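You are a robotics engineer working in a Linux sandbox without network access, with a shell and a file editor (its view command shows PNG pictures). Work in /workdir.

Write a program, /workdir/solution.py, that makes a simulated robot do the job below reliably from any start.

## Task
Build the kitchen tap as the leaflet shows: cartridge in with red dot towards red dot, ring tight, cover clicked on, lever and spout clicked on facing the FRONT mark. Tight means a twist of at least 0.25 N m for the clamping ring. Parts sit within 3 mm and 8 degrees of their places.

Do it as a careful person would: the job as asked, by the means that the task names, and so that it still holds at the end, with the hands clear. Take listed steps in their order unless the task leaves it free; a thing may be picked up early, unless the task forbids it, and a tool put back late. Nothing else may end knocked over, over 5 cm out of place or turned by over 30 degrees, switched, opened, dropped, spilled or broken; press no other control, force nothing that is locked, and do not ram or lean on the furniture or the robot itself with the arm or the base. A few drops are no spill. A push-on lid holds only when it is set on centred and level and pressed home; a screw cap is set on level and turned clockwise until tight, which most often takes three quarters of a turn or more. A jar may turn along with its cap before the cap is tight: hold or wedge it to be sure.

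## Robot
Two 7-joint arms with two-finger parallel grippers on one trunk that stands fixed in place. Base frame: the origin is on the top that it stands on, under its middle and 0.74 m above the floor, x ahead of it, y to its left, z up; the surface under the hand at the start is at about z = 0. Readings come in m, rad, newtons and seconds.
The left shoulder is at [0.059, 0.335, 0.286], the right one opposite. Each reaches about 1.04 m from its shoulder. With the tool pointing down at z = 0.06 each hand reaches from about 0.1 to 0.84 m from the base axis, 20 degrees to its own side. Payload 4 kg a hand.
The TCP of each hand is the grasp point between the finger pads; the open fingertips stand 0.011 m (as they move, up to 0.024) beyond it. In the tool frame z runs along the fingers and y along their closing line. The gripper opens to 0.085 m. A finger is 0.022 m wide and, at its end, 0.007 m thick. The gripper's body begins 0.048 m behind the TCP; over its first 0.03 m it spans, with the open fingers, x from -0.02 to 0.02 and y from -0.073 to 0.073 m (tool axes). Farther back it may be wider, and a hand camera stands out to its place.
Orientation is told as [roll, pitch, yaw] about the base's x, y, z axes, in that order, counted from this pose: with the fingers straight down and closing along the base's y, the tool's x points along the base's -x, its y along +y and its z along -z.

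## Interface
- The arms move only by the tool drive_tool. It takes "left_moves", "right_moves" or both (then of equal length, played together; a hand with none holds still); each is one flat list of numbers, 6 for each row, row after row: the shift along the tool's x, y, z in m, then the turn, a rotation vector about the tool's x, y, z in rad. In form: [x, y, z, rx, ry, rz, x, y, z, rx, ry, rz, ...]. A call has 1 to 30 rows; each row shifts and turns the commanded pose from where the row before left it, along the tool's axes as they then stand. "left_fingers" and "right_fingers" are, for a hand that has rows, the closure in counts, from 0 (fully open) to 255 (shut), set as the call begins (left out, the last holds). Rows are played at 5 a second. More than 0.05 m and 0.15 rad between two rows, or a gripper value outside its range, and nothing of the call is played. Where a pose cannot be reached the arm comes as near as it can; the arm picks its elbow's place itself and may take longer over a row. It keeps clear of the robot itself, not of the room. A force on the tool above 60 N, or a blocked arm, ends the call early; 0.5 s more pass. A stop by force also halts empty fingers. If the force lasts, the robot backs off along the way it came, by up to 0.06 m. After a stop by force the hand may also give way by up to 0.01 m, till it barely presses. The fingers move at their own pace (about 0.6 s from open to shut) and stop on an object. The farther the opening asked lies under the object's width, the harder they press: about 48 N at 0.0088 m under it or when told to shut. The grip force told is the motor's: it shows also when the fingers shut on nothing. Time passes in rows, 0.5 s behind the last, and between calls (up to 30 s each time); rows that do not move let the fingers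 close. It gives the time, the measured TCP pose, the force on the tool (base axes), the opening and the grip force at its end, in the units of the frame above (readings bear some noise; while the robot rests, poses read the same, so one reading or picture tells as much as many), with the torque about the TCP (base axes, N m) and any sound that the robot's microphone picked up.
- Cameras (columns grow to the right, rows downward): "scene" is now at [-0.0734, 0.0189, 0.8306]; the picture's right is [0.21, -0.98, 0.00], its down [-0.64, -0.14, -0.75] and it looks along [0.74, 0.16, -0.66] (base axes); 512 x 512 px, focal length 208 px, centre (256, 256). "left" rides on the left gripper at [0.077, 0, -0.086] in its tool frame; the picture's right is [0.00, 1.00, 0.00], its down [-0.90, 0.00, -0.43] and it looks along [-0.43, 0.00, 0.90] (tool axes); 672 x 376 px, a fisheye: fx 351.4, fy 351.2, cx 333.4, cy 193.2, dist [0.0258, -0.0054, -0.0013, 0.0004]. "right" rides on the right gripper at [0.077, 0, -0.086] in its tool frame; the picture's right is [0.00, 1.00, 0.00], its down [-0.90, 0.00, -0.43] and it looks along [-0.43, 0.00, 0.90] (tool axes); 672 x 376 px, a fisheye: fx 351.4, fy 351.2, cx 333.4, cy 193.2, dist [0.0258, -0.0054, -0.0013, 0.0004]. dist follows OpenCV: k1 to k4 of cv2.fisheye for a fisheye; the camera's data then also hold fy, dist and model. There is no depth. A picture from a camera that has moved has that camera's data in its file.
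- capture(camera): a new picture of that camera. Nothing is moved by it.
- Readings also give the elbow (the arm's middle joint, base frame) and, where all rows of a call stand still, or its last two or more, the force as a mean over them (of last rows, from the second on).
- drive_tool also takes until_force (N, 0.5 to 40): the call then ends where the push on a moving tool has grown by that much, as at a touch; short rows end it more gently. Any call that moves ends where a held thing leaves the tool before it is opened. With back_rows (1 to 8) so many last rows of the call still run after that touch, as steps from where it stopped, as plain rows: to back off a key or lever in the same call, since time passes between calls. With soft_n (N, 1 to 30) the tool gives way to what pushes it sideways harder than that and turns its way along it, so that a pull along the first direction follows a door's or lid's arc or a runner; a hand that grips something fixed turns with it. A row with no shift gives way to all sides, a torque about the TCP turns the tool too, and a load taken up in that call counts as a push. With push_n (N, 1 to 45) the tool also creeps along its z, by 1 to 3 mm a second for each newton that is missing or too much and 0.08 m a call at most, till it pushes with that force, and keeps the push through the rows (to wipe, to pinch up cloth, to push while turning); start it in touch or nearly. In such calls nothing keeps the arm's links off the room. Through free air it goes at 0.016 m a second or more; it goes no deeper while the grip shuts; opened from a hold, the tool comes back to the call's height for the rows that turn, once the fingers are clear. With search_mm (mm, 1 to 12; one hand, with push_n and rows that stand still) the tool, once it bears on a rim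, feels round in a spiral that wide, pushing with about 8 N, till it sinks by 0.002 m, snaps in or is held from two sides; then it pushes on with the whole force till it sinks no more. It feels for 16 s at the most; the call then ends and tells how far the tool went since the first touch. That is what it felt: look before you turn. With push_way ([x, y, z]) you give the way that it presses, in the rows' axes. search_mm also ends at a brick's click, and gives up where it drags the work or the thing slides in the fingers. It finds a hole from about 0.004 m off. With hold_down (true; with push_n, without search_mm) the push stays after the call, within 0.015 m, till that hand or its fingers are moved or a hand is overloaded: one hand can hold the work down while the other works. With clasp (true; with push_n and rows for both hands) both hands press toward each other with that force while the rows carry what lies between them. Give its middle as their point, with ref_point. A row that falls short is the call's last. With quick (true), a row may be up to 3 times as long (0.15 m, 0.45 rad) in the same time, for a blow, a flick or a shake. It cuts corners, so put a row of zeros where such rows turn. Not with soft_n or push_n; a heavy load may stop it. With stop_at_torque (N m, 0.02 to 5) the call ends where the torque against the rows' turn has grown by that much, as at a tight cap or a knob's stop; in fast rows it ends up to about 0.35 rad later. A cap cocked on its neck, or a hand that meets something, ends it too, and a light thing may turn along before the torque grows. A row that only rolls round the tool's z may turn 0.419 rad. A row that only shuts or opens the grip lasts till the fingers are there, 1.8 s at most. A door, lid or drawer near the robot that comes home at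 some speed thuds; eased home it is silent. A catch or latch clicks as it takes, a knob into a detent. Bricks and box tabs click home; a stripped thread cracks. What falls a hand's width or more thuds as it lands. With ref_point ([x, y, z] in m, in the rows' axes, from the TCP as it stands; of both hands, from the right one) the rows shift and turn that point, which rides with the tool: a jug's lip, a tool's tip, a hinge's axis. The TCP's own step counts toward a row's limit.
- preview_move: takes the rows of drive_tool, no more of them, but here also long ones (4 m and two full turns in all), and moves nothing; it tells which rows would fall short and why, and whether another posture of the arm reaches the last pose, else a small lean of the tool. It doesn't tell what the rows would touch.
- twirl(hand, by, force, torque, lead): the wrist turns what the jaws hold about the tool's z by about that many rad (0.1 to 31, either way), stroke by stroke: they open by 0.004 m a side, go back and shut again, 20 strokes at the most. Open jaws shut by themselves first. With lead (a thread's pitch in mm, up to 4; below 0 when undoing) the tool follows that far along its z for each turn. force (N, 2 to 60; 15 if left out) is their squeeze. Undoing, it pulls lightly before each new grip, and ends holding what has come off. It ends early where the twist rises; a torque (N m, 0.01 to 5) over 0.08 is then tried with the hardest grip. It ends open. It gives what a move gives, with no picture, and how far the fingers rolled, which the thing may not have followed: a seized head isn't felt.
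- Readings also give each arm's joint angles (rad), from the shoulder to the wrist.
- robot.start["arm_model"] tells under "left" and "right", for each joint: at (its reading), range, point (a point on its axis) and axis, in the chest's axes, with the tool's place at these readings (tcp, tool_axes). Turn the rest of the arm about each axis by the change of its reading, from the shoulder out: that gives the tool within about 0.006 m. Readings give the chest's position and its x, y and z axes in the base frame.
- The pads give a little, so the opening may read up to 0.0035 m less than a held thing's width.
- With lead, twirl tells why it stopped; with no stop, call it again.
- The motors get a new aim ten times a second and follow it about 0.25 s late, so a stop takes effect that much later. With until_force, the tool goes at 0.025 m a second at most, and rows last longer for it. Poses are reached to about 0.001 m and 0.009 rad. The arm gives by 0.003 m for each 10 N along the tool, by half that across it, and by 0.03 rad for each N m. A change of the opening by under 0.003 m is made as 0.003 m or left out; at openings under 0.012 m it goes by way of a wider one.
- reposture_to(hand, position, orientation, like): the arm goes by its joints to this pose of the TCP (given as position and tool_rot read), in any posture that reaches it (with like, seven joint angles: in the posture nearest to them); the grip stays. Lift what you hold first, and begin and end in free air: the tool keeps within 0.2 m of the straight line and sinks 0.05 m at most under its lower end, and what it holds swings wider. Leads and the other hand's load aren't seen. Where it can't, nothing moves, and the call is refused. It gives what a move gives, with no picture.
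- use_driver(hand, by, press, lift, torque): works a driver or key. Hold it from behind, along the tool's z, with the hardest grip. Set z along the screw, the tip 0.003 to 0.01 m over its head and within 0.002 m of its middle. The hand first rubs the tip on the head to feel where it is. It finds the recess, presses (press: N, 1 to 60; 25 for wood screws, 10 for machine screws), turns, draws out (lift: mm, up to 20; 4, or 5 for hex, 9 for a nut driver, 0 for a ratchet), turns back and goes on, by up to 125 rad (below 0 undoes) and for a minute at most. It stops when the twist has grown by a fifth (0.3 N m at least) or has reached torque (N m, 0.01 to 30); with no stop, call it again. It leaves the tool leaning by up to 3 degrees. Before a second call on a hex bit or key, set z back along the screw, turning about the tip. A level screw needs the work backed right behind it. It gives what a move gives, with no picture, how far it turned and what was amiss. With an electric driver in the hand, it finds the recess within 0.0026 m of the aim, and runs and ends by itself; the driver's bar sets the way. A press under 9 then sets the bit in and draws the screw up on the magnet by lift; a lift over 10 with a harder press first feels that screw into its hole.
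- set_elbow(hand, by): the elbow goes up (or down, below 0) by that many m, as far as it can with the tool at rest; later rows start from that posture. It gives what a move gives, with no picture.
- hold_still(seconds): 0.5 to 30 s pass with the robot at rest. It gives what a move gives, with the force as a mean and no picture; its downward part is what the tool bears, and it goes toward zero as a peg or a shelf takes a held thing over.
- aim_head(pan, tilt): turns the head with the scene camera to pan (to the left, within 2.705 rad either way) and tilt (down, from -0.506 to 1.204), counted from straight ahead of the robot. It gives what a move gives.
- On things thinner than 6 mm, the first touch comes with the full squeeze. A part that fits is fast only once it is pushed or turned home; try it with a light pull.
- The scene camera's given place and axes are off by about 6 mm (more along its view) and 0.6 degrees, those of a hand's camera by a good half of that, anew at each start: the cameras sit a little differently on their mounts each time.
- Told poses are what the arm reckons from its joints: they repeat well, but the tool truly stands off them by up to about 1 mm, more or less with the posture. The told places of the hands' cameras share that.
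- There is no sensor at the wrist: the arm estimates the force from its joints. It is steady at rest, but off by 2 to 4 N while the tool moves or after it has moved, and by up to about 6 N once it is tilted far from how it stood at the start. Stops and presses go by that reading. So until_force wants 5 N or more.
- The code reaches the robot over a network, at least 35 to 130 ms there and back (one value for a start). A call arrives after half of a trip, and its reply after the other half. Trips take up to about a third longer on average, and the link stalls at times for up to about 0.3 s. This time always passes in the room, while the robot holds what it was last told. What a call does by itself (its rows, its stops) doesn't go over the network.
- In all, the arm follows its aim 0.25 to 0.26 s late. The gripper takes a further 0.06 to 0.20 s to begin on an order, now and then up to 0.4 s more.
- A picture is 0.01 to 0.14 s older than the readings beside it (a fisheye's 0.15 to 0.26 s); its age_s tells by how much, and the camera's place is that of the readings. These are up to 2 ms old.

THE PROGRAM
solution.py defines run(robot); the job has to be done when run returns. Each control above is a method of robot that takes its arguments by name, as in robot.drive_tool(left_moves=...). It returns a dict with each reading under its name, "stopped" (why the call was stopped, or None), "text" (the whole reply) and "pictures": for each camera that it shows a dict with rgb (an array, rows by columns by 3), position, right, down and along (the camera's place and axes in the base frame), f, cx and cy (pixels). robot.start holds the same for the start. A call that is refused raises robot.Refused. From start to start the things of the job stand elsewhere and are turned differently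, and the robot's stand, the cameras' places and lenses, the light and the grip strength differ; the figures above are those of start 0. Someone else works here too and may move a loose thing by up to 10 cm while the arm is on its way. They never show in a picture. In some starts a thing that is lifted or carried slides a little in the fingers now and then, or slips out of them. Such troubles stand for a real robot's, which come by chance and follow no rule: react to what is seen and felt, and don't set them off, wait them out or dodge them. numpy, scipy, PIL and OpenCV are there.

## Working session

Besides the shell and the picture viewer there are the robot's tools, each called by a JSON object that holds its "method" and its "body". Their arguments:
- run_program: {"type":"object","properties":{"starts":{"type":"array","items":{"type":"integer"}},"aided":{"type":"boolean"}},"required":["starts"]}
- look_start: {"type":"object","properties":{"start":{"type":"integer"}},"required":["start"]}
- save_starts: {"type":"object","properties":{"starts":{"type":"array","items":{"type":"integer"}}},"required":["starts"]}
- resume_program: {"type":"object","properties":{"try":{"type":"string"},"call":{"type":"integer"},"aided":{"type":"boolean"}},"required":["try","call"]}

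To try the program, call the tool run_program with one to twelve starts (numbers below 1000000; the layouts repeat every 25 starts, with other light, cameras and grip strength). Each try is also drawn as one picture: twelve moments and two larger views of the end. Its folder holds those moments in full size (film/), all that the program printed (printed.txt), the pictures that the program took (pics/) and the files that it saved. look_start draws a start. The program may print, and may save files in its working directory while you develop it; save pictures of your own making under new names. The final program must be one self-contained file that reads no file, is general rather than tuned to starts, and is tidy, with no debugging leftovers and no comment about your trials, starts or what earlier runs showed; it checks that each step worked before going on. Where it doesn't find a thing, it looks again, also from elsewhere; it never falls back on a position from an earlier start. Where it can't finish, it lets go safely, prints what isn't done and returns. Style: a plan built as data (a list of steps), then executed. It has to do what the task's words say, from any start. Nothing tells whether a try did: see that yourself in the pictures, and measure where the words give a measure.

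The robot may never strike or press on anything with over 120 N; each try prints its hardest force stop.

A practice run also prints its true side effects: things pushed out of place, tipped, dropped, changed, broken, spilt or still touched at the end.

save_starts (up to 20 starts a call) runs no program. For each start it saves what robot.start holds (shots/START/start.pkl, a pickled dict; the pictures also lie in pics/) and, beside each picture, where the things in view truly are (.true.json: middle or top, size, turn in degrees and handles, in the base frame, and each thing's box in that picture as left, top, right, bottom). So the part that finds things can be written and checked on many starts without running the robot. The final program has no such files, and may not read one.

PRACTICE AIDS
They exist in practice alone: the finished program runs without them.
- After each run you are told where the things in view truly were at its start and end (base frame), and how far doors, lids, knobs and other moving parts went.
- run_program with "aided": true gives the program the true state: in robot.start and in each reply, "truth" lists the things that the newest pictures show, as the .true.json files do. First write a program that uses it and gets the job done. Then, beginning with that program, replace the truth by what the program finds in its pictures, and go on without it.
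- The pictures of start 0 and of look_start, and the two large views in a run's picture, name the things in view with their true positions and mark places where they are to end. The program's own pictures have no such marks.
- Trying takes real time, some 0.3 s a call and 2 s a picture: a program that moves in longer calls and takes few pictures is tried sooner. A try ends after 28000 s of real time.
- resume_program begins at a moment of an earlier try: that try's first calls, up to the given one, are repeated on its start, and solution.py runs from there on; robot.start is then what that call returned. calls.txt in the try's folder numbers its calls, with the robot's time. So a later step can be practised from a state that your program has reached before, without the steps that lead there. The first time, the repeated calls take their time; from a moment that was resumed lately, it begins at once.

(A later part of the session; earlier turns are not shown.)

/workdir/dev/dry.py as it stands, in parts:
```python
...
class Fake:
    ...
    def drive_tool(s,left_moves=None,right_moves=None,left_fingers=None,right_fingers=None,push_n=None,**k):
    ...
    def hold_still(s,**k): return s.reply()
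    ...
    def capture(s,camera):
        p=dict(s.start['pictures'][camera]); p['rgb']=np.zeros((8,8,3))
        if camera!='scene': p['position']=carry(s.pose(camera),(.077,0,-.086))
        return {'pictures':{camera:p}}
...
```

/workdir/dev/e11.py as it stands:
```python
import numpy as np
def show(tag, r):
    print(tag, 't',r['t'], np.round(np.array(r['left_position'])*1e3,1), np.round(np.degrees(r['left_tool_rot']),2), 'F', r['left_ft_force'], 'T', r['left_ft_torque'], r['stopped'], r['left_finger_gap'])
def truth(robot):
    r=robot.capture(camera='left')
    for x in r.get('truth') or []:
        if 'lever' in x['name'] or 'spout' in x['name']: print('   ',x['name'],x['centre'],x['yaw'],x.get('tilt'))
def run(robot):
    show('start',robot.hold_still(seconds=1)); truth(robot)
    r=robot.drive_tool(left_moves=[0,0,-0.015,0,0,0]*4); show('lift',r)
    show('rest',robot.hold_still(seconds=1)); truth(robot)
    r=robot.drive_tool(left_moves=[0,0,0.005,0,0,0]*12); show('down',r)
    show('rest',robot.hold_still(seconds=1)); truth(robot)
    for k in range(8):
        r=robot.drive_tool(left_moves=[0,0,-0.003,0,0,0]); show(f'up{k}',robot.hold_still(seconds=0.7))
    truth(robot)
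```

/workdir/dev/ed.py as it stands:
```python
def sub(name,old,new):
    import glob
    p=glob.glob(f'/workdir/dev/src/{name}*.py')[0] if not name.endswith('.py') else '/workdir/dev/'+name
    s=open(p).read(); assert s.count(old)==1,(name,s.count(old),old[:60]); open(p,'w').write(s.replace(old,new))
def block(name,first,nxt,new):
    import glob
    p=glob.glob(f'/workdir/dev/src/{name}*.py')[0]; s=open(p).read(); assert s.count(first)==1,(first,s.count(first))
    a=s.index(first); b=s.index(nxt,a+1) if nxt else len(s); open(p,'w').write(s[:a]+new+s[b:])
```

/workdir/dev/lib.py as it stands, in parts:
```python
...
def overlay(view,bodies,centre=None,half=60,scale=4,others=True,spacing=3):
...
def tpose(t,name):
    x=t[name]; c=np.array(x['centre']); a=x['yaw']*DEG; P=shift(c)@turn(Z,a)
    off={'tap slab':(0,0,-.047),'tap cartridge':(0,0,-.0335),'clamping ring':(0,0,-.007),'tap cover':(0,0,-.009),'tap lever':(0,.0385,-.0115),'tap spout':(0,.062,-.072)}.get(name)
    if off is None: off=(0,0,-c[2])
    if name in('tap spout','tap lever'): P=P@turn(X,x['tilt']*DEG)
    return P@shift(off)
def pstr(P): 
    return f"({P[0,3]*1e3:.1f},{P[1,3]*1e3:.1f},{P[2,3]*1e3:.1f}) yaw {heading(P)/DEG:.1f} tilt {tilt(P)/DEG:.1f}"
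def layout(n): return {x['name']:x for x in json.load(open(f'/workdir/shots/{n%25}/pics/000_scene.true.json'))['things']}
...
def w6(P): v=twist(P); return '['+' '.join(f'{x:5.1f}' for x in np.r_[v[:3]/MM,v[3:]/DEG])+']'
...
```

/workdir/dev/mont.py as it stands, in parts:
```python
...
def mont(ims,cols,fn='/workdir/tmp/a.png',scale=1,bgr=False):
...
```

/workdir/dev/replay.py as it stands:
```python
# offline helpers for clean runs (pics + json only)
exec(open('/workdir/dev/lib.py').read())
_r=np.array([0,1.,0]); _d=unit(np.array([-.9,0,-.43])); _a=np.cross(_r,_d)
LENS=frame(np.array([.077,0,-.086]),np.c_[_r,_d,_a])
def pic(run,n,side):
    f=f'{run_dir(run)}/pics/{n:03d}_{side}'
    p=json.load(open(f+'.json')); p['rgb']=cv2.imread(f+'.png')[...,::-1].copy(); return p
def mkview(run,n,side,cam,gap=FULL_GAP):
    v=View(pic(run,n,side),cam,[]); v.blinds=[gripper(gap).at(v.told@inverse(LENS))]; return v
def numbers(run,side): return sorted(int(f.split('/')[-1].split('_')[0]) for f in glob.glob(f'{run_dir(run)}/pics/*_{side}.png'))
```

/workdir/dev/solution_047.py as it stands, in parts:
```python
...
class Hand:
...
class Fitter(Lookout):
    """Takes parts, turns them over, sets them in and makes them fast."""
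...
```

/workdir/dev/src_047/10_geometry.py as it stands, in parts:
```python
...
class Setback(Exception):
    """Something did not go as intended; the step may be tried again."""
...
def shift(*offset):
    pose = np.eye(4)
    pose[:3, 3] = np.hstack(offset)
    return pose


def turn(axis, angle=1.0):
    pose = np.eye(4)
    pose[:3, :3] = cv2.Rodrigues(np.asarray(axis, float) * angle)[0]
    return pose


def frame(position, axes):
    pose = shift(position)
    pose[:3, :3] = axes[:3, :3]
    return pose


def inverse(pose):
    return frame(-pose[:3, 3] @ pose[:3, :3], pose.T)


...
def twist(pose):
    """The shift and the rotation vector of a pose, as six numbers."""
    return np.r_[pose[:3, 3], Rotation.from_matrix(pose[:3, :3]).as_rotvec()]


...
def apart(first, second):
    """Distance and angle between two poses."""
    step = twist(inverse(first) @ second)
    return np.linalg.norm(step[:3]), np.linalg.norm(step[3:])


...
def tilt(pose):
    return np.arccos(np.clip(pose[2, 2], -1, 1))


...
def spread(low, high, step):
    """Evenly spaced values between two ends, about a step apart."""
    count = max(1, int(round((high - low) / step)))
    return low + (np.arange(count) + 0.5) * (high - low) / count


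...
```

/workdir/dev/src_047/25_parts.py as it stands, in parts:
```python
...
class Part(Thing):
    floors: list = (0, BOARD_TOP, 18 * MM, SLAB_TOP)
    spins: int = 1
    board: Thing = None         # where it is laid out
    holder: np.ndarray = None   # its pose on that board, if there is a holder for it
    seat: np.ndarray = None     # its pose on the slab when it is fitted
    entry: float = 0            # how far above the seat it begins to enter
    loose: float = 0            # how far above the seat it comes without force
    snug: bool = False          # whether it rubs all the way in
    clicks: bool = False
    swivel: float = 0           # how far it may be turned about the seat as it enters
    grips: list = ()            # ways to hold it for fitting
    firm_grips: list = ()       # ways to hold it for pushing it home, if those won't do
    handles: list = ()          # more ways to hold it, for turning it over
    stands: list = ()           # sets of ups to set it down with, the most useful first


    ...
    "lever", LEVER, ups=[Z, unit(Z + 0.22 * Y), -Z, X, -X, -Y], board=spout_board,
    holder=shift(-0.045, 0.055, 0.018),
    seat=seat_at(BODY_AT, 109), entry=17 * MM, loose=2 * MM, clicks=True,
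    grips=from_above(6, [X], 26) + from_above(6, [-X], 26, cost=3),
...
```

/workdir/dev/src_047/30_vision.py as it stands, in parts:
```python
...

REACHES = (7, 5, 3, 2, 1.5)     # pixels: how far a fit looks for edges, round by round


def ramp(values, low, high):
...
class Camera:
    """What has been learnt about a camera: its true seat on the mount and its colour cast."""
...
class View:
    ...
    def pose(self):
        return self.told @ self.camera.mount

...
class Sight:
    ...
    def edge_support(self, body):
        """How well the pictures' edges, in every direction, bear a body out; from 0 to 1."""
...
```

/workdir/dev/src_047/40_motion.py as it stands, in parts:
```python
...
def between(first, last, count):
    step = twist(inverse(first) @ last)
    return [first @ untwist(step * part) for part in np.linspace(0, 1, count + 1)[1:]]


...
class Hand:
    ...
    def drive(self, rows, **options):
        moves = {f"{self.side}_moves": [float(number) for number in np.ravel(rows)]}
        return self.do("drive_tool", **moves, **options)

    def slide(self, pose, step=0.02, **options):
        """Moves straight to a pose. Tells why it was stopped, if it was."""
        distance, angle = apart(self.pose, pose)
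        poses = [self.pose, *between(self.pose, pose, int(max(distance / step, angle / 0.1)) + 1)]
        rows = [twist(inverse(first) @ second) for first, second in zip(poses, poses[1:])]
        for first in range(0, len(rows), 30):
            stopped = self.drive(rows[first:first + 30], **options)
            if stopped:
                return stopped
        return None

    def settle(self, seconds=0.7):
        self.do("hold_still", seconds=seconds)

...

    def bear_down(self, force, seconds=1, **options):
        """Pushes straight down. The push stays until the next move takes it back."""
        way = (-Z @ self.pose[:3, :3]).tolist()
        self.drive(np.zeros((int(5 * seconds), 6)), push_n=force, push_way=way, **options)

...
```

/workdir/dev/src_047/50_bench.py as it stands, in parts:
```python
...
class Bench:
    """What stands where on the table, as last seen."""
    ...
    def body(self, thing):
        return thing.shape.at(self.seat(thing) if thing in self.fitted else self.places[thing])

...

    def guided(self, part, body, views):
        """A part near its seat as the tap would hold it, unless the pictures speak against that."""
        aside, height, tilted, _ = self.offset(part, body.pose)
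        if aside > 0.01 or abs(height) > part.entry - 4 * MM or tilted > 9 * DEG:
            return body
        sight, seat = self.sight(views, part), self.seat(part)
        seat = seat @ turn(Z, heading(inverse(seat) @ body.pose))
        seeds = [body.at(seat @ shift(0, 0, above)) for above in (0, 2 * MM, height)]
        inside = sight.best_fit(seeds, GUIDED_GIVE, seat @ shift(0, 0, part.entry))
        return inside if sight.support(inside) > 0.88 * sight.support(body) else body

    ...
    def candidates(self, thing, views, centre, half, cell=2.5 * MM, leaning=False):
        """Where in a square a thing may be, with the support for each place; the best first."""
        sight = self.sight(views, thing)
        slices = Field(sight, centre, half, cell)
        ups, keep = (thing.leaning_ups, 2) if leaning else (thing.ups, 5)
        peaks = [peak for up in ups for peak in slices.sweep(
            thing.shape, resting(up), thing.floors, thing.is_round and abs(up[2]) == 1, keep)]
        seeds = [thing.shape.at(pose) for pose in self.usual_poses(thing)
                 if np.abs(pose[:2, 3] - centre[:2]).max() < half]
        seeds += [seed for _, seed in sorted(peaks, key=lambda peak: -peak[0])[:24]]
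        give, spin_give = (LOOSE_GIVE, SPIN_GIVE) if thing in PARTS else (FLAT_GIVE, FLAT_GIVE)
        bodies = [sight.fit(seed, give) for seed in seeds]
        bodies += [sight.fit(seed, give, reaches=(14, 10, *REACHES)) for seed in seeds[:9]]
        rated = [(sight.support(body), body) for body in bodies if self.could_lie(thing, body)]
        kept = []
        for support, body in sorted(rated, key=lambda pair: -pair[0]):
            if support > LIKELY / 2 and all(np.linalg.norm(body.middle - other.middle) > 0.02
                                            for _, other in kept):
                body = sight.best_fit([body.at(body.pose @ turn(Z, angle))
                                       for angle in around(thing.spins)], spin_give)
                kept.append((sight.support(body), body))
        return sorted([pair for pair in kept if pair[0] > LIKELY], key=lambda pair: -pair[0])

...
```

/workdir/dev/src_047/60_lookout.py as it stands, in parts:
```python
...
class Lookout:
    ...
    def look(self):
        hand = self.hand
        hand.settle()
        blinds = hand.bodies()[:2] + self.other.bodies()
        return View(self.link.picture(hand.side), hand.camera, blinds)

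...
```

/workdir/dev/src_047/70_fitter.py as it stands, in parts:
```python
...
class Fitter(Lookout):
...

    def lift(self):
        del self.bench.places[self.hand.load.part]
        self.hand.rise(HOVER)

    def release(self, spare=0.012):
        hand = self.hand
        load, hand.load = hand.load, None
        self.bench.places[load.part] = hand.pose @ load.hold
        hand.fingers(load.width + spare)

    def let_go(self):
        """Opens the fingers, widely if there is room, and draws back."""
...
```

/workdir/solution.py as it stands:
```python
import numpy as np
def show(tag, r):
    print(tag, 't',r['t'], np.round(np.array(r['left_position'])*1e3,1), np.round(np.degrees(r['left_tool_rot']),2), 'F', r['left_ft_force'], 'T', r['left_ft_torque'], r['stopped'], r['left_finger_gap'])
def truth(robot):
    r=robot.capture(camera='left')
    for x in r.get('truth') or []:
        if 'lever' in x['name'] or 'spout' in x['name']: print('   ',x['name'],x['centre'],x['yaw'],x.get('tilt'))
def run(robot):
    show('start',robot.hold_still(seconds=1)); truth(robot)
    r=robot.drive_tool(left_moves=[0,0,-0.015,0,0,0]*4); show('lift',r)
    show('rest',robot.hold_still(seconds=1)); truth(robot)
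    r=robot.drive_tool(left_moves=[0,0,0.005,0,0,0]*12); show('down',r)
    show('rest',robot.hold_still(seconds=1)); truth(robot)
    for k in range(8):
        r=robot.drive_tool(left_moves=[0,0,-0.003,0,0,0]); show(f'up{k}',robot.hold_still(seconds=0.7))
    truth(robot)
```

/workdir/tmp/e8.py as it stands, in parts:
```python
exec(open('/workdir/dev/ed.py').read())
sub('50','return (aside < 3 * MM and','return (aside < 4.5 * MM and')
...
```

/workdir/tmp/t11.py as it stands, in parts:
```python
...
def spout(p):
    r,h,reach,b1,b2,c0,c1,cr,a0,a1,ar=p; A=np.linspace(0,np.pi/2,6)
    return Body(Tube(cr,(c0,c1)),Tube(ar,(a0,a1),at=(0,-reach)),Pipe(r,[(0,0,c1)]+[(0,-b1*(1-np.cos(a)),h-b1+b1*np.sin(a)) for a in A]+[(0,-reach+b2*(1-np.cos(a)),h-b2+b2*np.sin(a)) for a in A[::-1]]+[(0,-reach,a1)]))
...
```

```bash
cd /workdir && cat > tmp/roll.py <<'E'
exec(open('/workdir/dev/replay.py').read())
for d in sorted(glob.glob('/workdir/runs/04[567]_start*')):
    n=int(d.split('start')[1]); L=layout(n); c=np.array(L['tap lever']['centre'])
    hub=tpose(L,'tap lever')[:3,3]
    out=[]
    for f in sorted(glob.glob(d+'/pics/*_left.json')+glob.glob(d+'/pics/*_right.json')):
        p=json.load(open(f))
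        if 'along' not in p: continue
        u,_,v=np.linalg.svd(np.array([p[k] for k in('right','down','along')]).T)
        T=frame(p['position'],u@v)@inverse(LENS)
        if np.linalg.norm(T[:2,3]-hub[:2])<0.015 and T[2,3]<0.06:
            e=Rotation.from_matrix((T@TOOL_DOWN)[:3,:3]).as_euler('xyz')/DEG
            out.append(f"{f.split('/')[-1][:-5]} z{T[2,3]*1e3:.1f} roll {e[0]:.1f} pitch {e[1]:.1f} dyaw {(e[2]-L['tap lever']['yaw']+45)%90-45:.1f}")
    print(n,n%25,out)
E
OMP_NUM_THREADS=1 python tmp/roll.py
```

```text
400 0 ['408_left z39.1 roll 8.0 pitch 14.8 dyaw 1.8']
401 1 ['561_left z48.7 roll 0.9 pitch 1.8 dyaw -0.9']
402 2 ['407_left z47.1 roll 0.6 pitch 2.0 dyaw 0.2']
403 3 ['408_left z40.8 roll -0.5 pitch -13.0 dyaw 0.1', '452_left z39.8 roll -1.1 pitch -12.1 dyaw 0.7']
404 4 ['578_left z48.8 roll -0.2 pitch 1.6 dyaw 0.1']
405 5 ['409_left z48.5 roll 0.7 pitch 2.0 dyaw 0.7']
406 6 ['449_left z48.5 roll -0.1 pitch 1.8 dyaw -0.5']
407 7 []
408 8 ['427_left z42.8 roll -0.8 pitch 10.5 dyaw -0.2']
409 9 ['420_left z49.5 roll 1.4 pitch 1.5 dyaw 0.5']
410 10 ['412_left z41.3 roll 0.2 pitch 12.6 dyaw 0.6']
411 11 ['411_left z48.7 roll 1.0 pitch 1.8 dyaw 0.0']
412 12 ['407_left z48.2 roll 0.8 pitch 1.6 dyaw 0.6']
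413 13 ['435_left z48.4 roll 0.2 pitch 1.6 dyaw 0.2']
414 14 ['451_left z48.9 roll -1.2 pitch 1.6 dyaw -0.3']
415 15 ['436_left z48.4 roll 0.6 pitch 1.1 dyaw 1.0']
416 16 ['411_left z48.4 roll 0.5 pitch 1.6 dyaw 0.2']
417 17 []
418 18 ['583_left z40.9 roll -0.1 pitch 11.0 dyaw -0.4']
419 19 ['409_left z48.4 roll 0.2 pitch 1.5 dyaw -0.3']
420 20 ['421_left z47.7 roll 0.7 pitch 1.8 dyaw -0.3']
421 21 ['422_left z49.0 roll 2.1 pitch 1.9 dyaw -0.9']
422 22 ['455_left z48.9 roll 0.8 pitch 1.2 dyaw -0.0']
423 23 ['498_left z48.5 roll 0.4 pitch 1.7 dyaw 0.0']
418 18 ['454_left z40.9 roll -0.3 pitch 11.1 dyaw -0.7']
424 24 ['558_left z47.7 roll 1.1 pitch 1.8 dyaw 0.5']
425 0 ['405_left z38.9 roll 8.4 pitch 15.0 dyaw 1.4']
426 1 ['404_left z47.8 roll 1.6 pitch 2.2 dyaw 0.5']
427 2 []
428 3 ['409_left z40.7 roll -0.6 pitch -13.3 dyaw 0.2']
429 4 ['416_left z49.3 roll 0.3 pitch 1.6 dyaw 0.4']
430 5 ['406_left z50.2 roll 1.1 pitch 1.8 dyaw 1.1', '621_left z53.9 roll 1.4 pitch 2.2 dyaw 1.2']
431 6 ['459_left z48.5 roll 0.4 pitch 1.8 dyaw 0.0']
432 7 []
433 8 ['422_left z41.7 roll 0.5 pitch 10.5 dyaw -0.0']
434 9 ['414_left z48.7 roll 0.9 pitch 1.7 dyaw 0.1']
```

```bash
cd /workdir && python - <<'E'
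s=open('dev/e11.py').read()
head=s[:s.index('def run')]
open('dev/e11.py','w').write(head+'''
D=np.pi/180
def run(robot):
    show('start',robot.hold_still(seconds=.5))
    V=VARIANT
    if V=='slow': r=robot.drive_tool(left_moves=[0,0,-0.002,0,0,0]*15)
    if V=='yaw':
        robot.drive_tool(left_moves=[0,0,0,0,0,1.1*D]); show('turned',robot.hold_still(seconds=.7))
        r=robot.drive_tool(left_moves=[0,0,-0.015,0,0,0]*2)
    if V=='roll':
        robot.drive_tool(left_moves=[0,0,0,1.2*D,0,0],ref_point=[0,0,0.02]); show('rolled',robot.hold_still(seconds=.7))
        r=robot.drive_tool(left_moves=[0,0,-0.015,0,0,0]*2)
    if V=='wiggle':
        rows=[[0,0,-0.0015,0,0,a*D] for a in [1.5,-1.5,-1.5,1.5]*5]
        r=robot.drive_tool(left_moves=list(np.ravel(rows)))
    if V=='soft':
        show('soft',robot.drive_tool(left_moves=[0]*30,soft_n=1))
        r=robot.drive_tool(left_moves=[0,0,-0.003,0,0,0]*10,soft_n=1)
    show('lift',r); show('rest',robot.hold_still(seconds=1)); truth(robot)
''')
E
(echo "VARIANT='slow'"; cat dev/e11.py) > solution.py
```

```text
(no output)
```

{"method": "resume_program", "body": {"try": "047_start430", "call": 364, "aided": true}}

```text
start 430: the program ran to its end; ended at 710 s after 4 calls; force stops 0; side effects: mixtap lever is still touched; picture: runs/049_start430/film.png
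truly, at the start (base frame, m): tap slab middle [0.469, 0.031, 0.047], turned -50.0 degrees; tap cartridge middle [0.285, -0.221, 0.052], turned 42.0 degrees; clamping ring middle [0.347, -0.165, 0.016], turned 42.0 degrees; tap cover middle [0.269, -0.126, 0.018], turned -14.0 degrees; tap lever middle [0.617, 0.186, 0.029], turned 52.0 degrees; tap spout middle [0.682, 0.25, 0.08], turned 52.0 degrees; tap leaflet middle [0.314, 0.246, 0.133], turned 46.0 degrees; spout parts board middle [0.658, 0.212, 0.018], turned 52.0 degrees; valve parts board middle [0.279, -0.152, 0.009], turned 42.0 degrees
truly, at the end (base frame, m): tap slab middle [0.469, 0.031, 0.047], turned -50.0 degrees; tap cartridge middle [0.518, 0.004, 0.087], turned -50.0 degrees; tap cover middle [0.518, 0.004, 0.095], turned -64.0 degrees; tap lever middle [0.617, 0.186, 0.058], turned 53.0 degrees; tap spout middle [0.681, 0.25, 0.08], turned 52.0 degrees; spout parts board middle [0.657, 0.212, 0.018], turned 52.0 degrees; tap leaflet middle [0.314, 0.246, 0.133], turned 46.0 degrees
start t 704.7 [586.  210.1  50. ] [  1.2    1.72 -37.01] F [1.4, -2.1, 2.1] T [0.31, 0.3, -0.04] None 0.0261
lift t 708.3 [585.8 208.9  79.8] [  1.2    1.78 -37.01] F [-2.2, -2.5, -1.5] T [0.26, -0.22, -0.05] None 0.0261
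rest t 709.8 [585.6 209.   79.4] [  1.2    1.78 -37.01] F [-2.3, -2.7, -1.6] T [0.28, -0.26, -0.07] None 0.0261
    tap lever [0.617, 0.186, 0.058] 53.0 1
    tap spout [0.681, 0.25, 0.08] 52.0 3
    spout parts board [0.657, 0.212, 0.018] 52.0 0
```

```bash
cd /workdir && python - <<'E'
s=open('dev/e11.py').read()
head=s[:s.index('def truth')]
open('dev/e12.py','w').write(head+'''
D=np.pi/180
def state(robot,tag):
    r=robot.hold_still(seconds=.7); T={x['name']:x for x in robot.capture(camera='left')['truth']}
    b,l=T['spout parts board'],T['tap lever']
    print(tag,'z',round(r['left_position'][2]*1e3,1),'rot',np.round(np.degrees(r['left_tool_rot']),1),'F',r['left_ft_force'],'| board',b['centre'],b['yaw'],b['tilt'],'| lever',l['centre'][2],l['yaw'],l['tilt'])
    return b['centre'][2]>0.0195
def run(robot):
    ref=dict(ref_point=[0,0,0.02])
    for name,w in [('yaw+2',(0,0,-2)),('roll+1.5',(-1.5,0,0)),('pitch+2',(0,2,0)),('pitch-4',(0,-4,0)),('roll-4',(4,0,0))]:
        w=np.array(w)*D
        robot.drive_tool(left_moves=[0,0,0,*w],**ref); state(robot,name+' set')
        robot.drive_tool(left_moves=[0,0,-0.002,0,0,0]*6); jam=state(robot,name+' slow')
        robot.drive_tool(left_moves=[0,0,0.002,0,0,0]*6)
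        if jam:
            for axis in (2,0):
                rows=[[0,0,-0.001,*(np.eye(3)[axis]*a*D)] for a in [2,-2,-2,2]*3]
                robot.drive_tool(left_moves=list(np.ravel(rows)),**ref); state(robot,name+f' wiggle{axis}')
                robot.drive_tool(left_moves=[0,0,0.002,0,0,0]*6)
        robot.drive_tool(left_moves=[0,0,0,*-w],**ref)
    state(robot,'end')
''')
E
cp dev/e12.py solution.py
```

```text
(no output)
```

{"method": "resume_program", "body": {"try": "047_start430", "call": 364, "aided": true}}

```text
start 430: the program ran to its end; ended at 792 s after 74 calls; force stops 0; side effects: mixtap lever is still touched; picture: runs/050_start430/film.png
truly, at the start (base frame, m): tap slab middle [0.469, 0.031, 0.047], turned -50.0 degrees; tap cartridge middle [0.285, -0.221, 0.052], turned 42.0 degrees; clamping ring middle [0.347, -0.165, 0.016], turned 42.0 degrees; tap cover middle [0.269, -0.126, 0.018], turned -14.0 degrees; tap lever middle [0.617, 0.186, 0.029], turned 52.0 degrees; tap spout middle [0.682, 0.25, 0.08], turned 52.0 degrees; tap leaflet middle [0.314, 0.246, 0.133], turned 46.0 degrees; spout parts board middle [0.658, 0.212, 0.018], turned 52.0 degrees; valve parts board middle [0.279, -0.152, 0.009], turned 42.0 degrees
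truly, at the end (base frame, m): tap slab middle [0.469, 0.031, 0.047], turned -50.0 degrees; tap cartridge middle [0.518, 0.004, 0.087], turned -50.0 degrees; tap cover middle [0.518, 0.004, 0.095], turned -64.0 degrees; tap lever middle [0.618, 0.187, 0.029], turned 53.0 degrees; tap spout middle [0.681, 0.252, 0.08], turned 53.0 degrees; spout parts board middle [0.658, 0.213, 0.018], turned 53.0 degrees; tap leaflet middle [0.314, 0.246, 0.133], turned 46.0 degrees
yaw+2 set z 50.0 rot [  1.1   1.4 -35.1] F [0.7, -1.3, 1.7] | board [0.658, 0.212, 0.018] 52.0 0 | lever 0.029 55.0 1
yaw+2 slow z 61.8 rot [  1.1   1.5 -34.8] F [-1.2, -2.4, -3.5] | board [0.657, 0.214, 0.025] 54.0 3 | lever 0.041 55.0 1
yaw+2 wiggle2 z 63.6 rot [  1.3   1.5 -35. ] F [1.2, -0.2, -2.0] | board [0.658, 0.214, 0.018] 55.0 0 | lever 0.042 55.0 1
yaw+2 wiggle0 z 63.0 rot [  1.7   1.3 -35. ] F [-0.6, -0.5, -2.3] | board [0.658, 0.215, 0.018] 55.0 0 | lever 0.042 55.0 1
roll+1.5 set z 50.3 rot [  1.9   1.3 -36.8] F [-2.1, -2.1, -0.1] | board [0.658, 0.214, 0.018] 55.0 0 | lever 0.029 53.0 1
roll+1.5 slow z 62.1 rot [  2.5   1.5 -37. ] F [-1.1, -1.9, -9.5] | board [0.657, 0.212, 0.026] 53.0 3 | lever 0.041 53.0 2
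roll+1.5 wiggle2 z 61.7 rot [  2.5   1.6 -36.7] F [-0.9, -1.8, -7.8] | board [0.657, 0.213, 0.025] 53.0 3 | lever 0.04 53.0 2
roll+1.5 wiggle0 z 63.7 rot [  3.    1.2 -37. ] F [-0.4, 0.1, -1.4] | board [0.658, 0.212, 0.018] 53.0 0 | lever 0.043 53.0 2
pitch+2 set z 51.7 rot [  1.6   2.5 -36.9] F [-1.3, 0.0, 0.7] | board [0.658, 0.213, 0.018] 53.0 0 | lever 0.03 53.0 2
pitch+2 slow z 62.1 rot [  1.4   3.2 -37. ] F [-0.3, -1.3, -5.5] | board [0.657, 0.212, 0.024] 53.0 3 | lever 0.04 53.0 3
pitch+2 wiggle2 z 62.1 rot [  1.4   3.2 -36.9] F [-0.7, -0.1, -3.2] | board [0.657, 0.213, 0.024] 54.0 3 | lever 0.04 53.0 2
pitch+2 wiggle0 z 63.3 rot [  1.6   3.3 -37. ] F [0.5, -0.8, -1.1] | board [0.658, 0.213, 0.018] 53.0 0 | lever 0.041 53.0 2
pitch-4 set z 50.9 rot [  1.3  -1.7 -37.2] F [2.3, -2.1, -3.2] | board [0.657, 0.213, 0.018] 53.0 0 | lever 0.031 53.0 2
pitch-4 slow z 61.6 rot [  1.   -2.3 -37.2] F [1.1, -1.1, -6.4] | board [0.657, 0.212, 0.028] 53.0 1 | lever 0.043 53.0 2
pitch-4 wiggle2 z 61.5 rot [  1.2  -2.7 -37.2] F [1.7, -1.0, -6.5] | board [0.657, 0.212, 0.027] 53.0 1 | lever 0.042 53.0 2
pitch-4 wiggle0 z 63.8 rot [  1.6  -2.9 -37.2] F [-0.1, -0.4, -1.4] | board [0.658, 0.213, 0.018] 53.0 0 | lever 0.045 53.0 2
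roll-4 set z 50.5 rot [ -2.1   1.4 -37.2] F [-1.1, -2.3, -0.6] | board [0.658, 0.213, 0.018] 53.0 0 | lever 0.029 53.0 2
roll-4 slow z 62.0 rot [ -3.    1.6 -37.1] F [-0.1, -1.6, -2.8] | board [0.658, 0.213, 0.018] 53.0 0 | lever 0.04 53.0 3
end z 50.1 rot [  1.1   1.5 -37. ] F [0.3, -1.7, 0.4] | board [0.658, 0.213, 0.018] 53.0 0 | lever 0.029 53.0 2
```

```bash
cd /workdir && cp dev/solution_047.py solution.py
cat dev/src/10_geometry.py | sed -n 1,140p; ls runs/048_start430/pics runs/050_start430/pics | tr '\n' ' '
```

```text
"""Builds the kitchen tap: cartridge, clamping ring, cover, lever and spout.

Every thing is described by a few solids. The same description serves to find the thing in
pictures, to keep the arms clear of it and to plan how to hold it. PLAN lists the steps.
Lengths are in metres, angles in radians; a pose is a 4 x 4 matrix.
"""
import contextlib
import functools
import itertools
import re
from dataclasses import dataclass, field
from typing import Callable

import cv2
import numpy as np
from scipy.optimize import least_squares
from scipy.sparse.csgraph import dijkstra
from scipy.spatial.transform import Rotation

MM = 0.001
DEG = np.pi / 180
X, Y, Z = np.eye(3)


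class Setback(Exception):
    """Something did not go as intended; the step may be tried again."""


# ---------------------------------------------------------------------------- poses

def unit(vectors):
    return vectors / (np.linalg.norm(vectors, axis=-1, keepdims=True) + 1e-12)


def shift(*offset):
    pose = np.eye(4)
    pose[:3, 3] = np.hstack(offset)
    return pose


def turn(axis, angle=1.0):
    pose = np.eye(4)
    pose[:3, :3] = cv2.Rodrigues(np.asarray(axis, float) * angle)[0]
    return pose


def frame(position, axes):
    pose = shift(position)
    pose[:3, :3] = axes[:3, :3]
    return pose


def inverse(pose):
    return frame(-pose[:3, 3] @ pose[:3, :3], pose.T)


def carry(pose, points):
    return np.asarray(points) @ pose[:3, :3].T + pose[:3, 3]


def twist(pose):
    """The shift and the rotation vector of a pose, as six numbers."""
    return np.r_[pose[:3, 3], Rotation.from_matrix(pose[:3, :3]).as_rotvec()]


def untwist(numbers):
    return shift(numbers[:3]) @ turn(numbers[3:])


def apart(first, second):
    """Distance and angle between two poses."""
    step = twist(inverse(first) @ second)
    return np.linalg.norm(step[:3]), np.linalg.norm(step[3:])


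def is_among(pose, others):
    """Whether a pose is much the same as one of some others."""
    return any(np.less(apart(pose, other), (0.015, 20 * DEG)).all() for other in others)


def tilt(pose):
    return np.arccos(np.clip(pose[2, 2], -1, 1))


def heading(pose):
    return np.arctan2(pose[1, 0] - pose[0, 1], pose[0, 0] + pose[1, 1])


def bearing(way):
    return np.arctan2(way[1], way[0])


def swing(source, target):
    """The least turn that takes one direction into another."""
    axis = np.cross(source, target)
    return turn(unit(axis), np.arctan2(np.linalg.norm(axis), np.dot(source, target)))


def resting(up):
    """A turn that makes one of a thing's own directions point up."""
    return turn(X, np.pi) if up[2] < -0.999 else swing(up, Z)


def around(count):
    return np.arange(count) * 2 * np.pi / count


def spread(low, high, step):
    """Evenly spaced values between two ends, about a step apart."""
    count = max(1, int(round((high - low) / step)))
    return low + (np.arange(count) + 0.5) * (high - low) / count


def thinned(points, spacing):
    """The points without those that lie close to an earlier one."""
    kept = []
    for point in points:
        if all(np.linalg.norm(point - other) > spacing for other in kept):
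            kept.append(point)
    return kept


def grid(*values):
    return np.stack(np.meshgrid(*values, indexing="ij"), -1).reshape(-1, len(values))


# ---------------------------------------------------------------------------- solids
# A solid tells its distance from points and whether it hides points from an eye. It also gives
# points on its skin, and its creases and silhouette as lines: a point and a direction per row.

GRAZE = 0.15 * MM
CREASE_STEP = 0.25 * MM
NO_LINES = np.empty((0, 6))


def span_between(low, high, start, way):
    """The part of a ray, as multiples of way, that lies between two bounds."""
    way = np.where(np.abs(way) < 1e-9, 1e-9, way)
    first, second = (low - start) / way, (high - start) / way
    return np.minimum(first, second), np.maximum(first, second)
runs/048_start430/pics: 407_left.json 407_left.png 409_left.json 409_left.png 412_left.json 412_left.png 415_left.json 415_left.png 433_left.json 433_left.png  runs/050_start430/pics: 408_left.json 408_left.png 411_left.json 411_left.png 414_left.json 414_left.png 418_left.json 418_left.png 422_left.json 422_left.png 427_left.json 427_left.png 430_left.json 430_left.png 434_left.json 434_left.png 438_left.json 438_left.png 444_left.json 444_left.png 447_left.json 447_left.png 451_left.json 451_left.png 455_left.json 455_left.png 460_left.json 460_left.png 463_left.json 463_left.png 467_left.json 467_left.png 471_left.json 471_left.png 477_left.json 477_left.png 480_left.json 480_left.png 484_left.json 484_left.png 
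```

```bash
cd /workdir && python - <<'E'
exec(open('/workdir/dev/ed.py').read())
block('40','    def slide(self, pose, step=0.02, **options):','    def settle(','''    def follow(self, poses, **options):
        """Moves through poses, one row for each. Tells why it was stopped, if it was."""
        rows = [twist(inverse(first) @ second) for first, second in zip([self.pose, *poses], poses)]
        for first in range(0, len(rows), 30):
            stopped = self.drive(rows[first:first + 30], **options)
            if stopped:
                return stopped
        return None

    def slide(self, pose, step=0.02, **options):
        """Moves straight to a pose. Tells why it was stopped, if it was."""
        distance, angle = apart(self.pose, pose)
        count = int(max(distance / step, angle / 0.1)) + 1
        return self.follow(between(self.pose, pose, count), **options)

''')
sub('40','''    def bear_down(self, force, seconds=1, **options):''','''    def rock_up(self, height):
        """Rises slowly and rocks the load from side to side about its foot."""
        foot = frame(self.held.pose[:3, 3], self.pose)
        self.follow([shift(0, 0, rise) @ foot @ turn(X, lean * DEG) @ inverse(foot) @ self.pose
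                     for rise, lean in zip(spread(0, height, MM), itertools.cycle((2, 0, -2, 0)))])

    def bear_down(self, force, seconds=1, **options):''')
sub('25','''    seat: np.ndarray = None     # its pose on the slab when it is fitted
''','''    wedges: float = 0           # for how far it may wedge as it leaves that holder
    seat: np.ndarray = None     # its pose on the slab when it is fitted
''')
sub('25','''    holder=shift(-0.045, 0.055, 0.018),
''','''    holder=shift(-0.045, 0.055, 0.018), wedges=16 * MM,
''')
sub('50','''    def guided(self, part, body, views):''','''    def is_in_holder(self, part, pose):
        return (part.holder is not None and tilt(pose) < 7 * DEG
                and apart(pose, self.places[part.board] @ part.holder)[0] < 0.04)

    def guided(self, part, body, views):''')
block('70','    def lift(self):','    def release(','''    def holds_board(self, gripped):
        """Whether the held part has taken its board along since the tool had a pose."""
        hand, board = self.hand, self.hand.load.part.board
        sight = self.bench.sight([self.look()], board, more=[hand.held])
        lying = self.bench.body(board)
        hanging = lying.at(hand.pose @ inverse(gripped) @ lying.pose)
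        hanging = sight.fit(hanging, LOOSE_GIVE, hand.held.pose, FAR_REACHES)
        lying = sight.fit(lying, FLAT_GIVE, reaches=FAR_REACHES)
        return sight.edge_support(hanging) > max(SURE, sight.edge_support(lying))

    def lift(self):
        """Raises the held part, and makes sure that it has come free of its holder."""
        hand, part, gripped = self.hand, self.hand.load.part, self.hand.pose
        was_in_holder = self.bench.is_in_holder(part, self.bench.places.pop(part))
        if was_in_holder and part.wedges:
            hand.rock_up(part.wedges)
        hand.slide(shift(0, 0, HOVER) @ gripped)
        if was_in_holder and self.holds_board(gripped):
            hand.slide(gripped, 0.004, until_force=GUARD)
            self.let_go()
            raise Setback(f"the {part.name} sticks in its holder")

''')
sub('30','''REACHES = (7, 5, 3, 2, 1.5)     # pixels: how far a fit looks for edges, round by round
''','''REACHES = (7, 5, 3, 2, 1.5)     # pixels: how far a fit looks for edges, round by round
FAR_REACHES = (14, 10, *REACHES)
''')
sub('50','reaches=(14, 10, *REACHES))','reaches=FAR_REACHES)')
E
cat > tmp/hb.py <<'E'
exec(open('/workdir/dev/replay.py').read())
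def test(run,n,side,L,part,dz,tag,boardpose=None,gap=0.028):
    v=mkview(run,n,side,Camera(),gap)
    T=v.told@inverse(LENS)
    b=Bench(); b.places[slab]=tpose(L,'tap slab'); B=tpose(L,'spout parts board'); b.places[spout_board]=B
    other=spout if part is lever else None
    if other: b.places[spout]=B@spout.holder
    held=part.shape.at(shift(0,0,dz)@B@part.holder)
    sight=b.sight([v],spout_board,more=[held])
    lying=b.body(spout_board); hanging=lying.at(shift(0,0,dz)@lying.pose)
    t=time.time()
    h=sight.fit(hanging,LOOSE_GIVE,held.pose,FAR_REACHES); l=sight.fit(lying,FLAT_GIVE,reaches=FAR_REACHES)
    print(tag,n,f'hanging {sight.edge_support(h):.2f} {w6(inverse(hanging.pose)@h.pose)} lying {sight.edge_support(l):.2f} {w6(inverse(lying.pose)@l.pose)}',f'{time.time()-t:.1f}s')
    return overlay(v,[h,l],scale=1,others=False)
L=layout(5); print(pstr(tpose(L,'spout parts board')))
ims=[test('048_start430',409,'left',L,lever,0.06,'HANG')]
for d in sorted(glob.glob('/workdir/runs/04[567]_start*')):
    n=int(d.split('start')[1]); L=layout(n); B=tpose(L,'spout parts board')
    for part,g in((lever,lever.grips[0]),(spout,spout.grips[0])):
        G=B@part.holder@g.tool
        for f in sorted(glob.glob(d+'/pics/*_left.json')+glob.glob(d+'/pics/*_right.json')):
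            p=json.load(open(f))
            if 'along' not in p: continue
            u,_,v=np.linalg.svd(np.array([p[k] for k in('right','down','along')]).T)
            T=frame(p['position'],u@v)@inverse(LENS); off=T[:3,3]-G[:3,3]
            if np.linalg.norm(off[:2])<0.012 and 0.035<off[2]<0.075 and T[2,2]<-.99:
                k,side=f.split('/')[-1][:-5].split('_')
                im=test(d.split('/')[-1],int(k),side,L,part,off[2],f'{n} {part.name} {off[2]*1e3:.0f}',gap=0.05)
                if len(ims)<6: ims.append(im)
mont(ims,3)
E
OMP_NUM_THREADS=1 python tmp/hb.py
```

```text
(658.0,212.0,0.0) yaw 52.0 tilt 0.0
HANG 409 hanging 0.19 [ -0.6   2.3   3.6  -2.3  -1.8   0.3] lying 0.56 [ -1.0  -0.1  -3.6  -0.0   0.0   0.2] 0.2s
400 spout 51 469 hanging 0.22 [ -3.3  -3.5  -6.7  -2.2  -0.5  -0.2] lying 0.53 [ -2.0   1.7  -3.8   0.1  -0.0  -0.2] 0.1s
401 lever 50 549 hanging 0.22 [  1.7   0.8  -1.2  -1.2  -2.0  -0.1] lying 0.60 [ -2.7   0.4  -0.0   0.0   0.1  -0.2] 0.1s
401 spout 50 625 hanging 0.18 [ -2.8  -3.5  -7.1   0.4  -5.5  -0.2] lying 0.61 [ -3.9   0.9   0.1  -0.2  -0.1  -0.1] 0.1s
402 lever 49 395 hanging 0.20 [  4.4   0.1  -0.2  -0.7  -1.2   0.3] lying 0.63 [  0.8  -0.5  -4.2  -0.2   0.1   0.2] 0.1s
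402 spout 50 467 hanging 0.24 [ -0.1   0.1 -13.3  -0.1  -1.1   0.2] lying 0.59 [ -0.9   0.6  -4.3   0.1  -0.2   0.4] 0.1s
403 spout 50 517 hanging 0.22 [  2.3  -4.9 -11.8  -0.8   0.7   1.8] lying 0.50 [  0.5  -1.1   2.5  -0.1  -0.0   0.2] 0.1s
404 lever 51 566 hanging 0.20 [  2.2   1.7  -4.2  -0.6  -1.0   0.4] lying 0.64 [ -1.5   1.0   0.2   0.0  -0.1   0.4] 0.1s
404 spout 52 639 hanging 0.22 [ -6.2  -1.4  -4.9   1.3   5.1  -0.3] lying 0.48 [ -5.1   1.2  -0.6  -0.1  -0.1   0.7] 0.1s
405 lever 50 397 hanging 0.20 [  3.6   0.2  -2.3  -0.5   0.6   0.6] lying 0.56 [  2.9  -0.5  -1.4  -0.2   0.1   0.6] 0.1s
405 spout 50 475 hanging 0.22 [ -0.7  -3.1 -11.7   1.3  -5.6   3.0] lying 0.51 [  1.5   1.2  -0.6  -0.1  -0.1   0.3] 0.1s
406 lever 50 436 hanging 0.27 [ -0.2  -2.7   0.7  -1.2  -0.3  -0.5] lying 0.66 [ -3.3  -3.6  -1.5  -0.2   0.2  -0.5] 0.1s
406 spout 51 515 hanging 0.29 [ -5.7  -2.3 -12.0  -2.4 -10.3  -2.3] lying 0.72 [ -5.4  -2.6  -2.0  -0.3  -0.2  -0.6] 0.1s
407 spout 51 512 hanging 0.29 [ -4.2  -3.9  -1.4   1.7   4.5   1.8] lying 0.61 [  1.5  -0.5   0.5  -0.4  -0.2  -0.1] 0.1s
408 spout 52 491 hanging 0.19 [ -1.4  -3.6  -4.9   2.7   0.9   2.9] lying 0.54 [  2.5  -0.3  -1.1  -0.2  -0.1  -0.2] 0.1s
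409 lever 51 408 hanging 0.25 [  3.2   0.0  -2.7   0.7  -1.7   0.6] lying 0.53 [ -1.3  -0.2   3.6   0.3  -0.2   0.6] 0.1s
409 spout 50 489 hanging 0.28 [ -2.0  -2.1 -16.0  -5.2  -5.2  -0.8] lying 0.52 [ -2.0   0.1   2.3  -0.1  -0.0   0.1] 0.1s
410 spout 52 477 hanging 0.21 [ -5.5  -4.4  -6.7   2.2   3.1   1.1] lying 0.60 [ -5.5   0.0  -1.1  -0.3  -0.2   0.3] 0.1s
411 lever 50 399 hanging 0.20 [  2.7   1.5  -0.8  -0.9  -0.5  -0.5] lying 0.64 [  0.9   0.7  -4.0   0.2  -0.1  -0.5] 0.1s
411 spout 51 471 hanging 0.23 [ -3.3  -2.7  -7.4  -1.4   6.3   1.2] lying 0.63 [  0.0   2.0  -4.7  -0.1  -0.1  -0.6] 0.1s
412 lever 50 395 hanging 0.22 [ -2.5   0.6   3.4  -1.4   0.3   0.0] lying 0.64 [  4.3  -0.7   1.0  -0.1  -0.1   0.1] 0.1s
412 spout 50 472 hanging 0.33 [ -5.1  -3.6  -6.7  -0.2   1.8   0.1] lying 0.55 [  2.8  -0.2   0.6  -0.3  -0.2   0.0] 0.1s
413 lever 50 422 hanging 0.14 [  3.4  -4.6  -1.1  -1.8   3.4  -0.9] lying 0.57 [ -1.2   7.1  -2.2  -0.0  -0.0   0.4] 0.1s
413 spout 51 494 hanging 0.20 [ -2.6   0.3   0.2   2.0   6.7   1.3] lying 0.58 [ -2.2   7.6  -2.3  -0.0  -0.1   0.2] 0.1s
414 lever 50 438 hanging 0.23 [  2.8  -0.1  -6.6  -0.7  -1.5  -0.3] lying 0.52 [ -0.4  -0.6   2.9   0.1  -0.1  -0.3] 0.1s
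414 spout 51 510 hanging 0.28 [ -5.9  -1.0  -4.9  -2.0   9.6  -0.9] lying 0.49 [ -1.0  -0.9   1.5  -0.0  -0.1  -0.3] 0.1s
415 lever 49 423 hanging 0.21 [ -2.2   3.8  -0.5  -0.1  -5.9  -0.5] lying 0.62 [  0.6   3.7  -1.5  -0.1   0.1  -0.5] 0.1s
415 spout 51 496 hanging 0.28 [ -7.7   1.2  -0.0  -0.0   7.3  -0.4] lying 0.61 [  0.1   5.6  -1.7  -0.2  -0.2  -0.2] 0.1s
416 lever 50 399 hanging 0.22 [  3.4  -0.7  -4.6  -0.9  -0.7  -0.1] lying 0.57 [ -0.2  -1.6  -1.2   0.1  -0.0  -0.3] 0.1s
416 spout 50 474 hanging 0.22 [ -1.6  -4.9   0.2   3.9   7.8   1.6] lying 0.55 [ -1.9  -1.2  -0.4  -0.3  -0.2  -0.6] 0.1s
417 spout 50 726 hanging 0.27 [ -5.3  -0.0   2.6  -0.4   5.3  -0.3] lying 0.52 [  2.7   3.7   2.8  -0.3  -0.2  -0.2] 0.1s
418 spout 50 650 hanging 0.26 [ -2.7  -4.4  -7.8  -1.5   1.4   2.2] lying 0.69 [ -0.8  -3.7   0.4  -0.4  -0.2  -0.4] 0.1s
419 lever 50 397 hanging 0.28 [ -1.4  -1.3  -0.4  -2.3  -5.1  -0.2] lying 0.57 [ -5.1  -3.1  -6.4  -0.2  -0.0  -0.3] 0.1s
419 spout 51 469 hanging 0.24 [ -1.9  -5.6  -9.9   1.1  -7.2   2.5] lying 0.49 [ -4.7  -1.9  -6.1   0.0  -0.1  -0.2] 0.1s
420 lever 50 409 hanging 0.28 [  2.5   3.2  -5.4   0.3  -2.7   0.7] lying 0.56 [ -2.5   2.7   0.5   0.2  -0.0   0.5] 0.1s
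420 spout 50 485 hanging 0.28 [ -3.5  -0.5 -13.9   0.3  -6.6  -0.7] lying 0.62 [ -3.8   3.4   0.4  -0.2  -0.2   0.2] 0.1s
421 lever 50 409 hanging 0.22 [  0.9  -0.4   0.2  -1.0  -3.5   0.1] lying 0.48 [ -2.5  -1.5  -2.0   0.0  -0.0  -0.0] 0.1s
421 spout 50 489 hanging 0.22 [ -6.0  -5.2 -14.4   1.5 -13.1  -1.5] lying 0.45 [ -4.9  -1.4  -1.2  -0.1  -0.0  -0.5] 0.1s
422 lever 50 443 hanging 0.23 [ -0.3   0.2   2.1  -1.3  -0.3   0.1] lying 0.65 [ -2.4  -1.5  -4.7  -0.2   0.1   0.1] 0.1s
422 spout 50 524 hanging 0.24 [ -5.5  -0.5 -12.8   2.3 -13.7  -1.7] lying 0.53 [ -2.3   1.1  -2.5  -0.0  -0.0   0.3] 0.1s
423 lever 50 487 hanging 0.22 [ -0.0  -1.0  -1.4  -0.7  -2.1  -0.3] lying 0.59 [ -4.8  -1.4  -4.3  -0.1   0.0  -0.4] 0.1s
423 spout 50 563 hanging 0.25 [  1.9  -1.0  -8.6   0.9  -4.3   2.4] lying 0.48 [ -4.5   0.7  -3.2  -0.2  -0.1   0.2] 0.1s
418 spout 50 522 hanging 0.26 [ -2.2  -5.7  -6.2  -0.1   1.7   2.6] lying 0.68 [ -0.7  -3.3   0.4  -0.4  -0.3  -0.3] 0.1s
424 lever 50 546 hanging 0.19 [  2.8   1.5  -1.5   0.4   2.4   0.1] lying 0.60 [  1.2   1.8   0.3  -0.0  -0.2   0.1] 0.1s
424 spout 49 1068 hanging 0.25 [ -2.9  -1.8  -7.7  -1.1   5.0   1.0] lying 0.52 [  0.6   3.0   1.1  -0.0   0.1   0.0] 0.1s
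425 spout 51 467 hanging 0.27 [ -7.1  -3.5 -17.4  -4.2 -10.1   0.2] lying 0.67 [ -1.6  -3.4  -0.4  -0.4  -0.2  -0.1] 0.1s
426 lever 51 392 hanging 0.17 [  2.3  -1.9  -3.2  -1.2   0.0  -1.5] lying 0.61 [  1.7  -4.3   2.1   0.0  -0.3   0.2] 0.1s
426 spout 50 469 hanging 0.17 [ -2.9  -1.3   3.8  -0.3  10.7  -3.0] lying 0.51 [  1.4  -4.6   1.7  -0.3  -0.1  -0.0] 0.1s
428 spout 49 474 hanging 0.18 [ -3.6  -2.4  -7.5   2.2  -0.0   2.5] lying 0.57 [ -0.2   1.6  -0.6  -0.0  -0.1   0.2] 0.1s
429 lever 51 404 hanging 0.20 [  0.8   0.1   7.0  -4.5   1.4  -0.0] lying 0.58 [  2.3  -0.8   4.9   0.1  -0.2  -0.1] 0.1s
429 spout 50 478 hanging 0.33 [ -6.5  -4.2  -2.8   0.4   1.7   0.2] lying 0.52 [  1.1   0.5   4.6  -0.0  -0.0   0.0] 0.1s
430 lever 53 394 hanging 0.18 [  2.8   1.4  -1.1  -1.0  -4.0   0.2] lying 0.61 [ -1.1   0.4  -4.0   0.1   0.1   0.3] 0.1s
430 lever 47 579 hanging 0.63 [ -1.0   3.7   3.2   4.8   1.1   0.6] lying 0.21 [  9.3  -5.7  -0.4  -0.0  -0.0   0.9] 0.1s
430 lever 56 609 hanging 0.16 [  2.4   1.7  -2.8  -0.3  -2.5   1.0] lying 0.59 [  0.0   1.0  -4.0   0.1   0.1   1.0] 0.1s
431 lever 50 446 hanging 0.22 [  0.6   1.2   0.2  -0.7  -1.2  -0.3] lying 0.61 [ -2.3   0.3  -5.0   0.0   0.0  -0.3] 0.1s
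431 spout 51 519 hanging 0.20 [ -5.8   0.2 -12.9  -0.2  -5.2  -3.5] lying 0.58 [ -3.1   1.5  -5.1  -0.1  -0.3  -0.1] 0.1s
432 spout 52 529 hanging 0.27 [  0.1  -3.3   0.2   1.6   9.5   1.6] lying 0.50 [  0.0   3.7  -2.6  -0.1  -0.1   0.3] 0.1s
433 spout 50 490 hanging 0.25 [ -0.6  -0.6  -5.3  -1.5   4.9   2.4] lying 0.64 [ -0.1   0.4   3.6  -0.4  -0.2  -0.4] 0.1s
434 lever 50 402 hanging 0.27 [  2.7   3.7  -4.4   1.1  -1.2   0.4] lying 0.53 [ -2.8   4.0   2.1   0.3  -0.0   0.3] 0.1s
434 spout 50 474 hanging 0.33 [ -3.1   0.5 -11.6   1.8  -9.2  -1.4] lying 0.50 [ -3.6   4.4   2.2  -0.1  -0.1  -0.2] 0.1s
```

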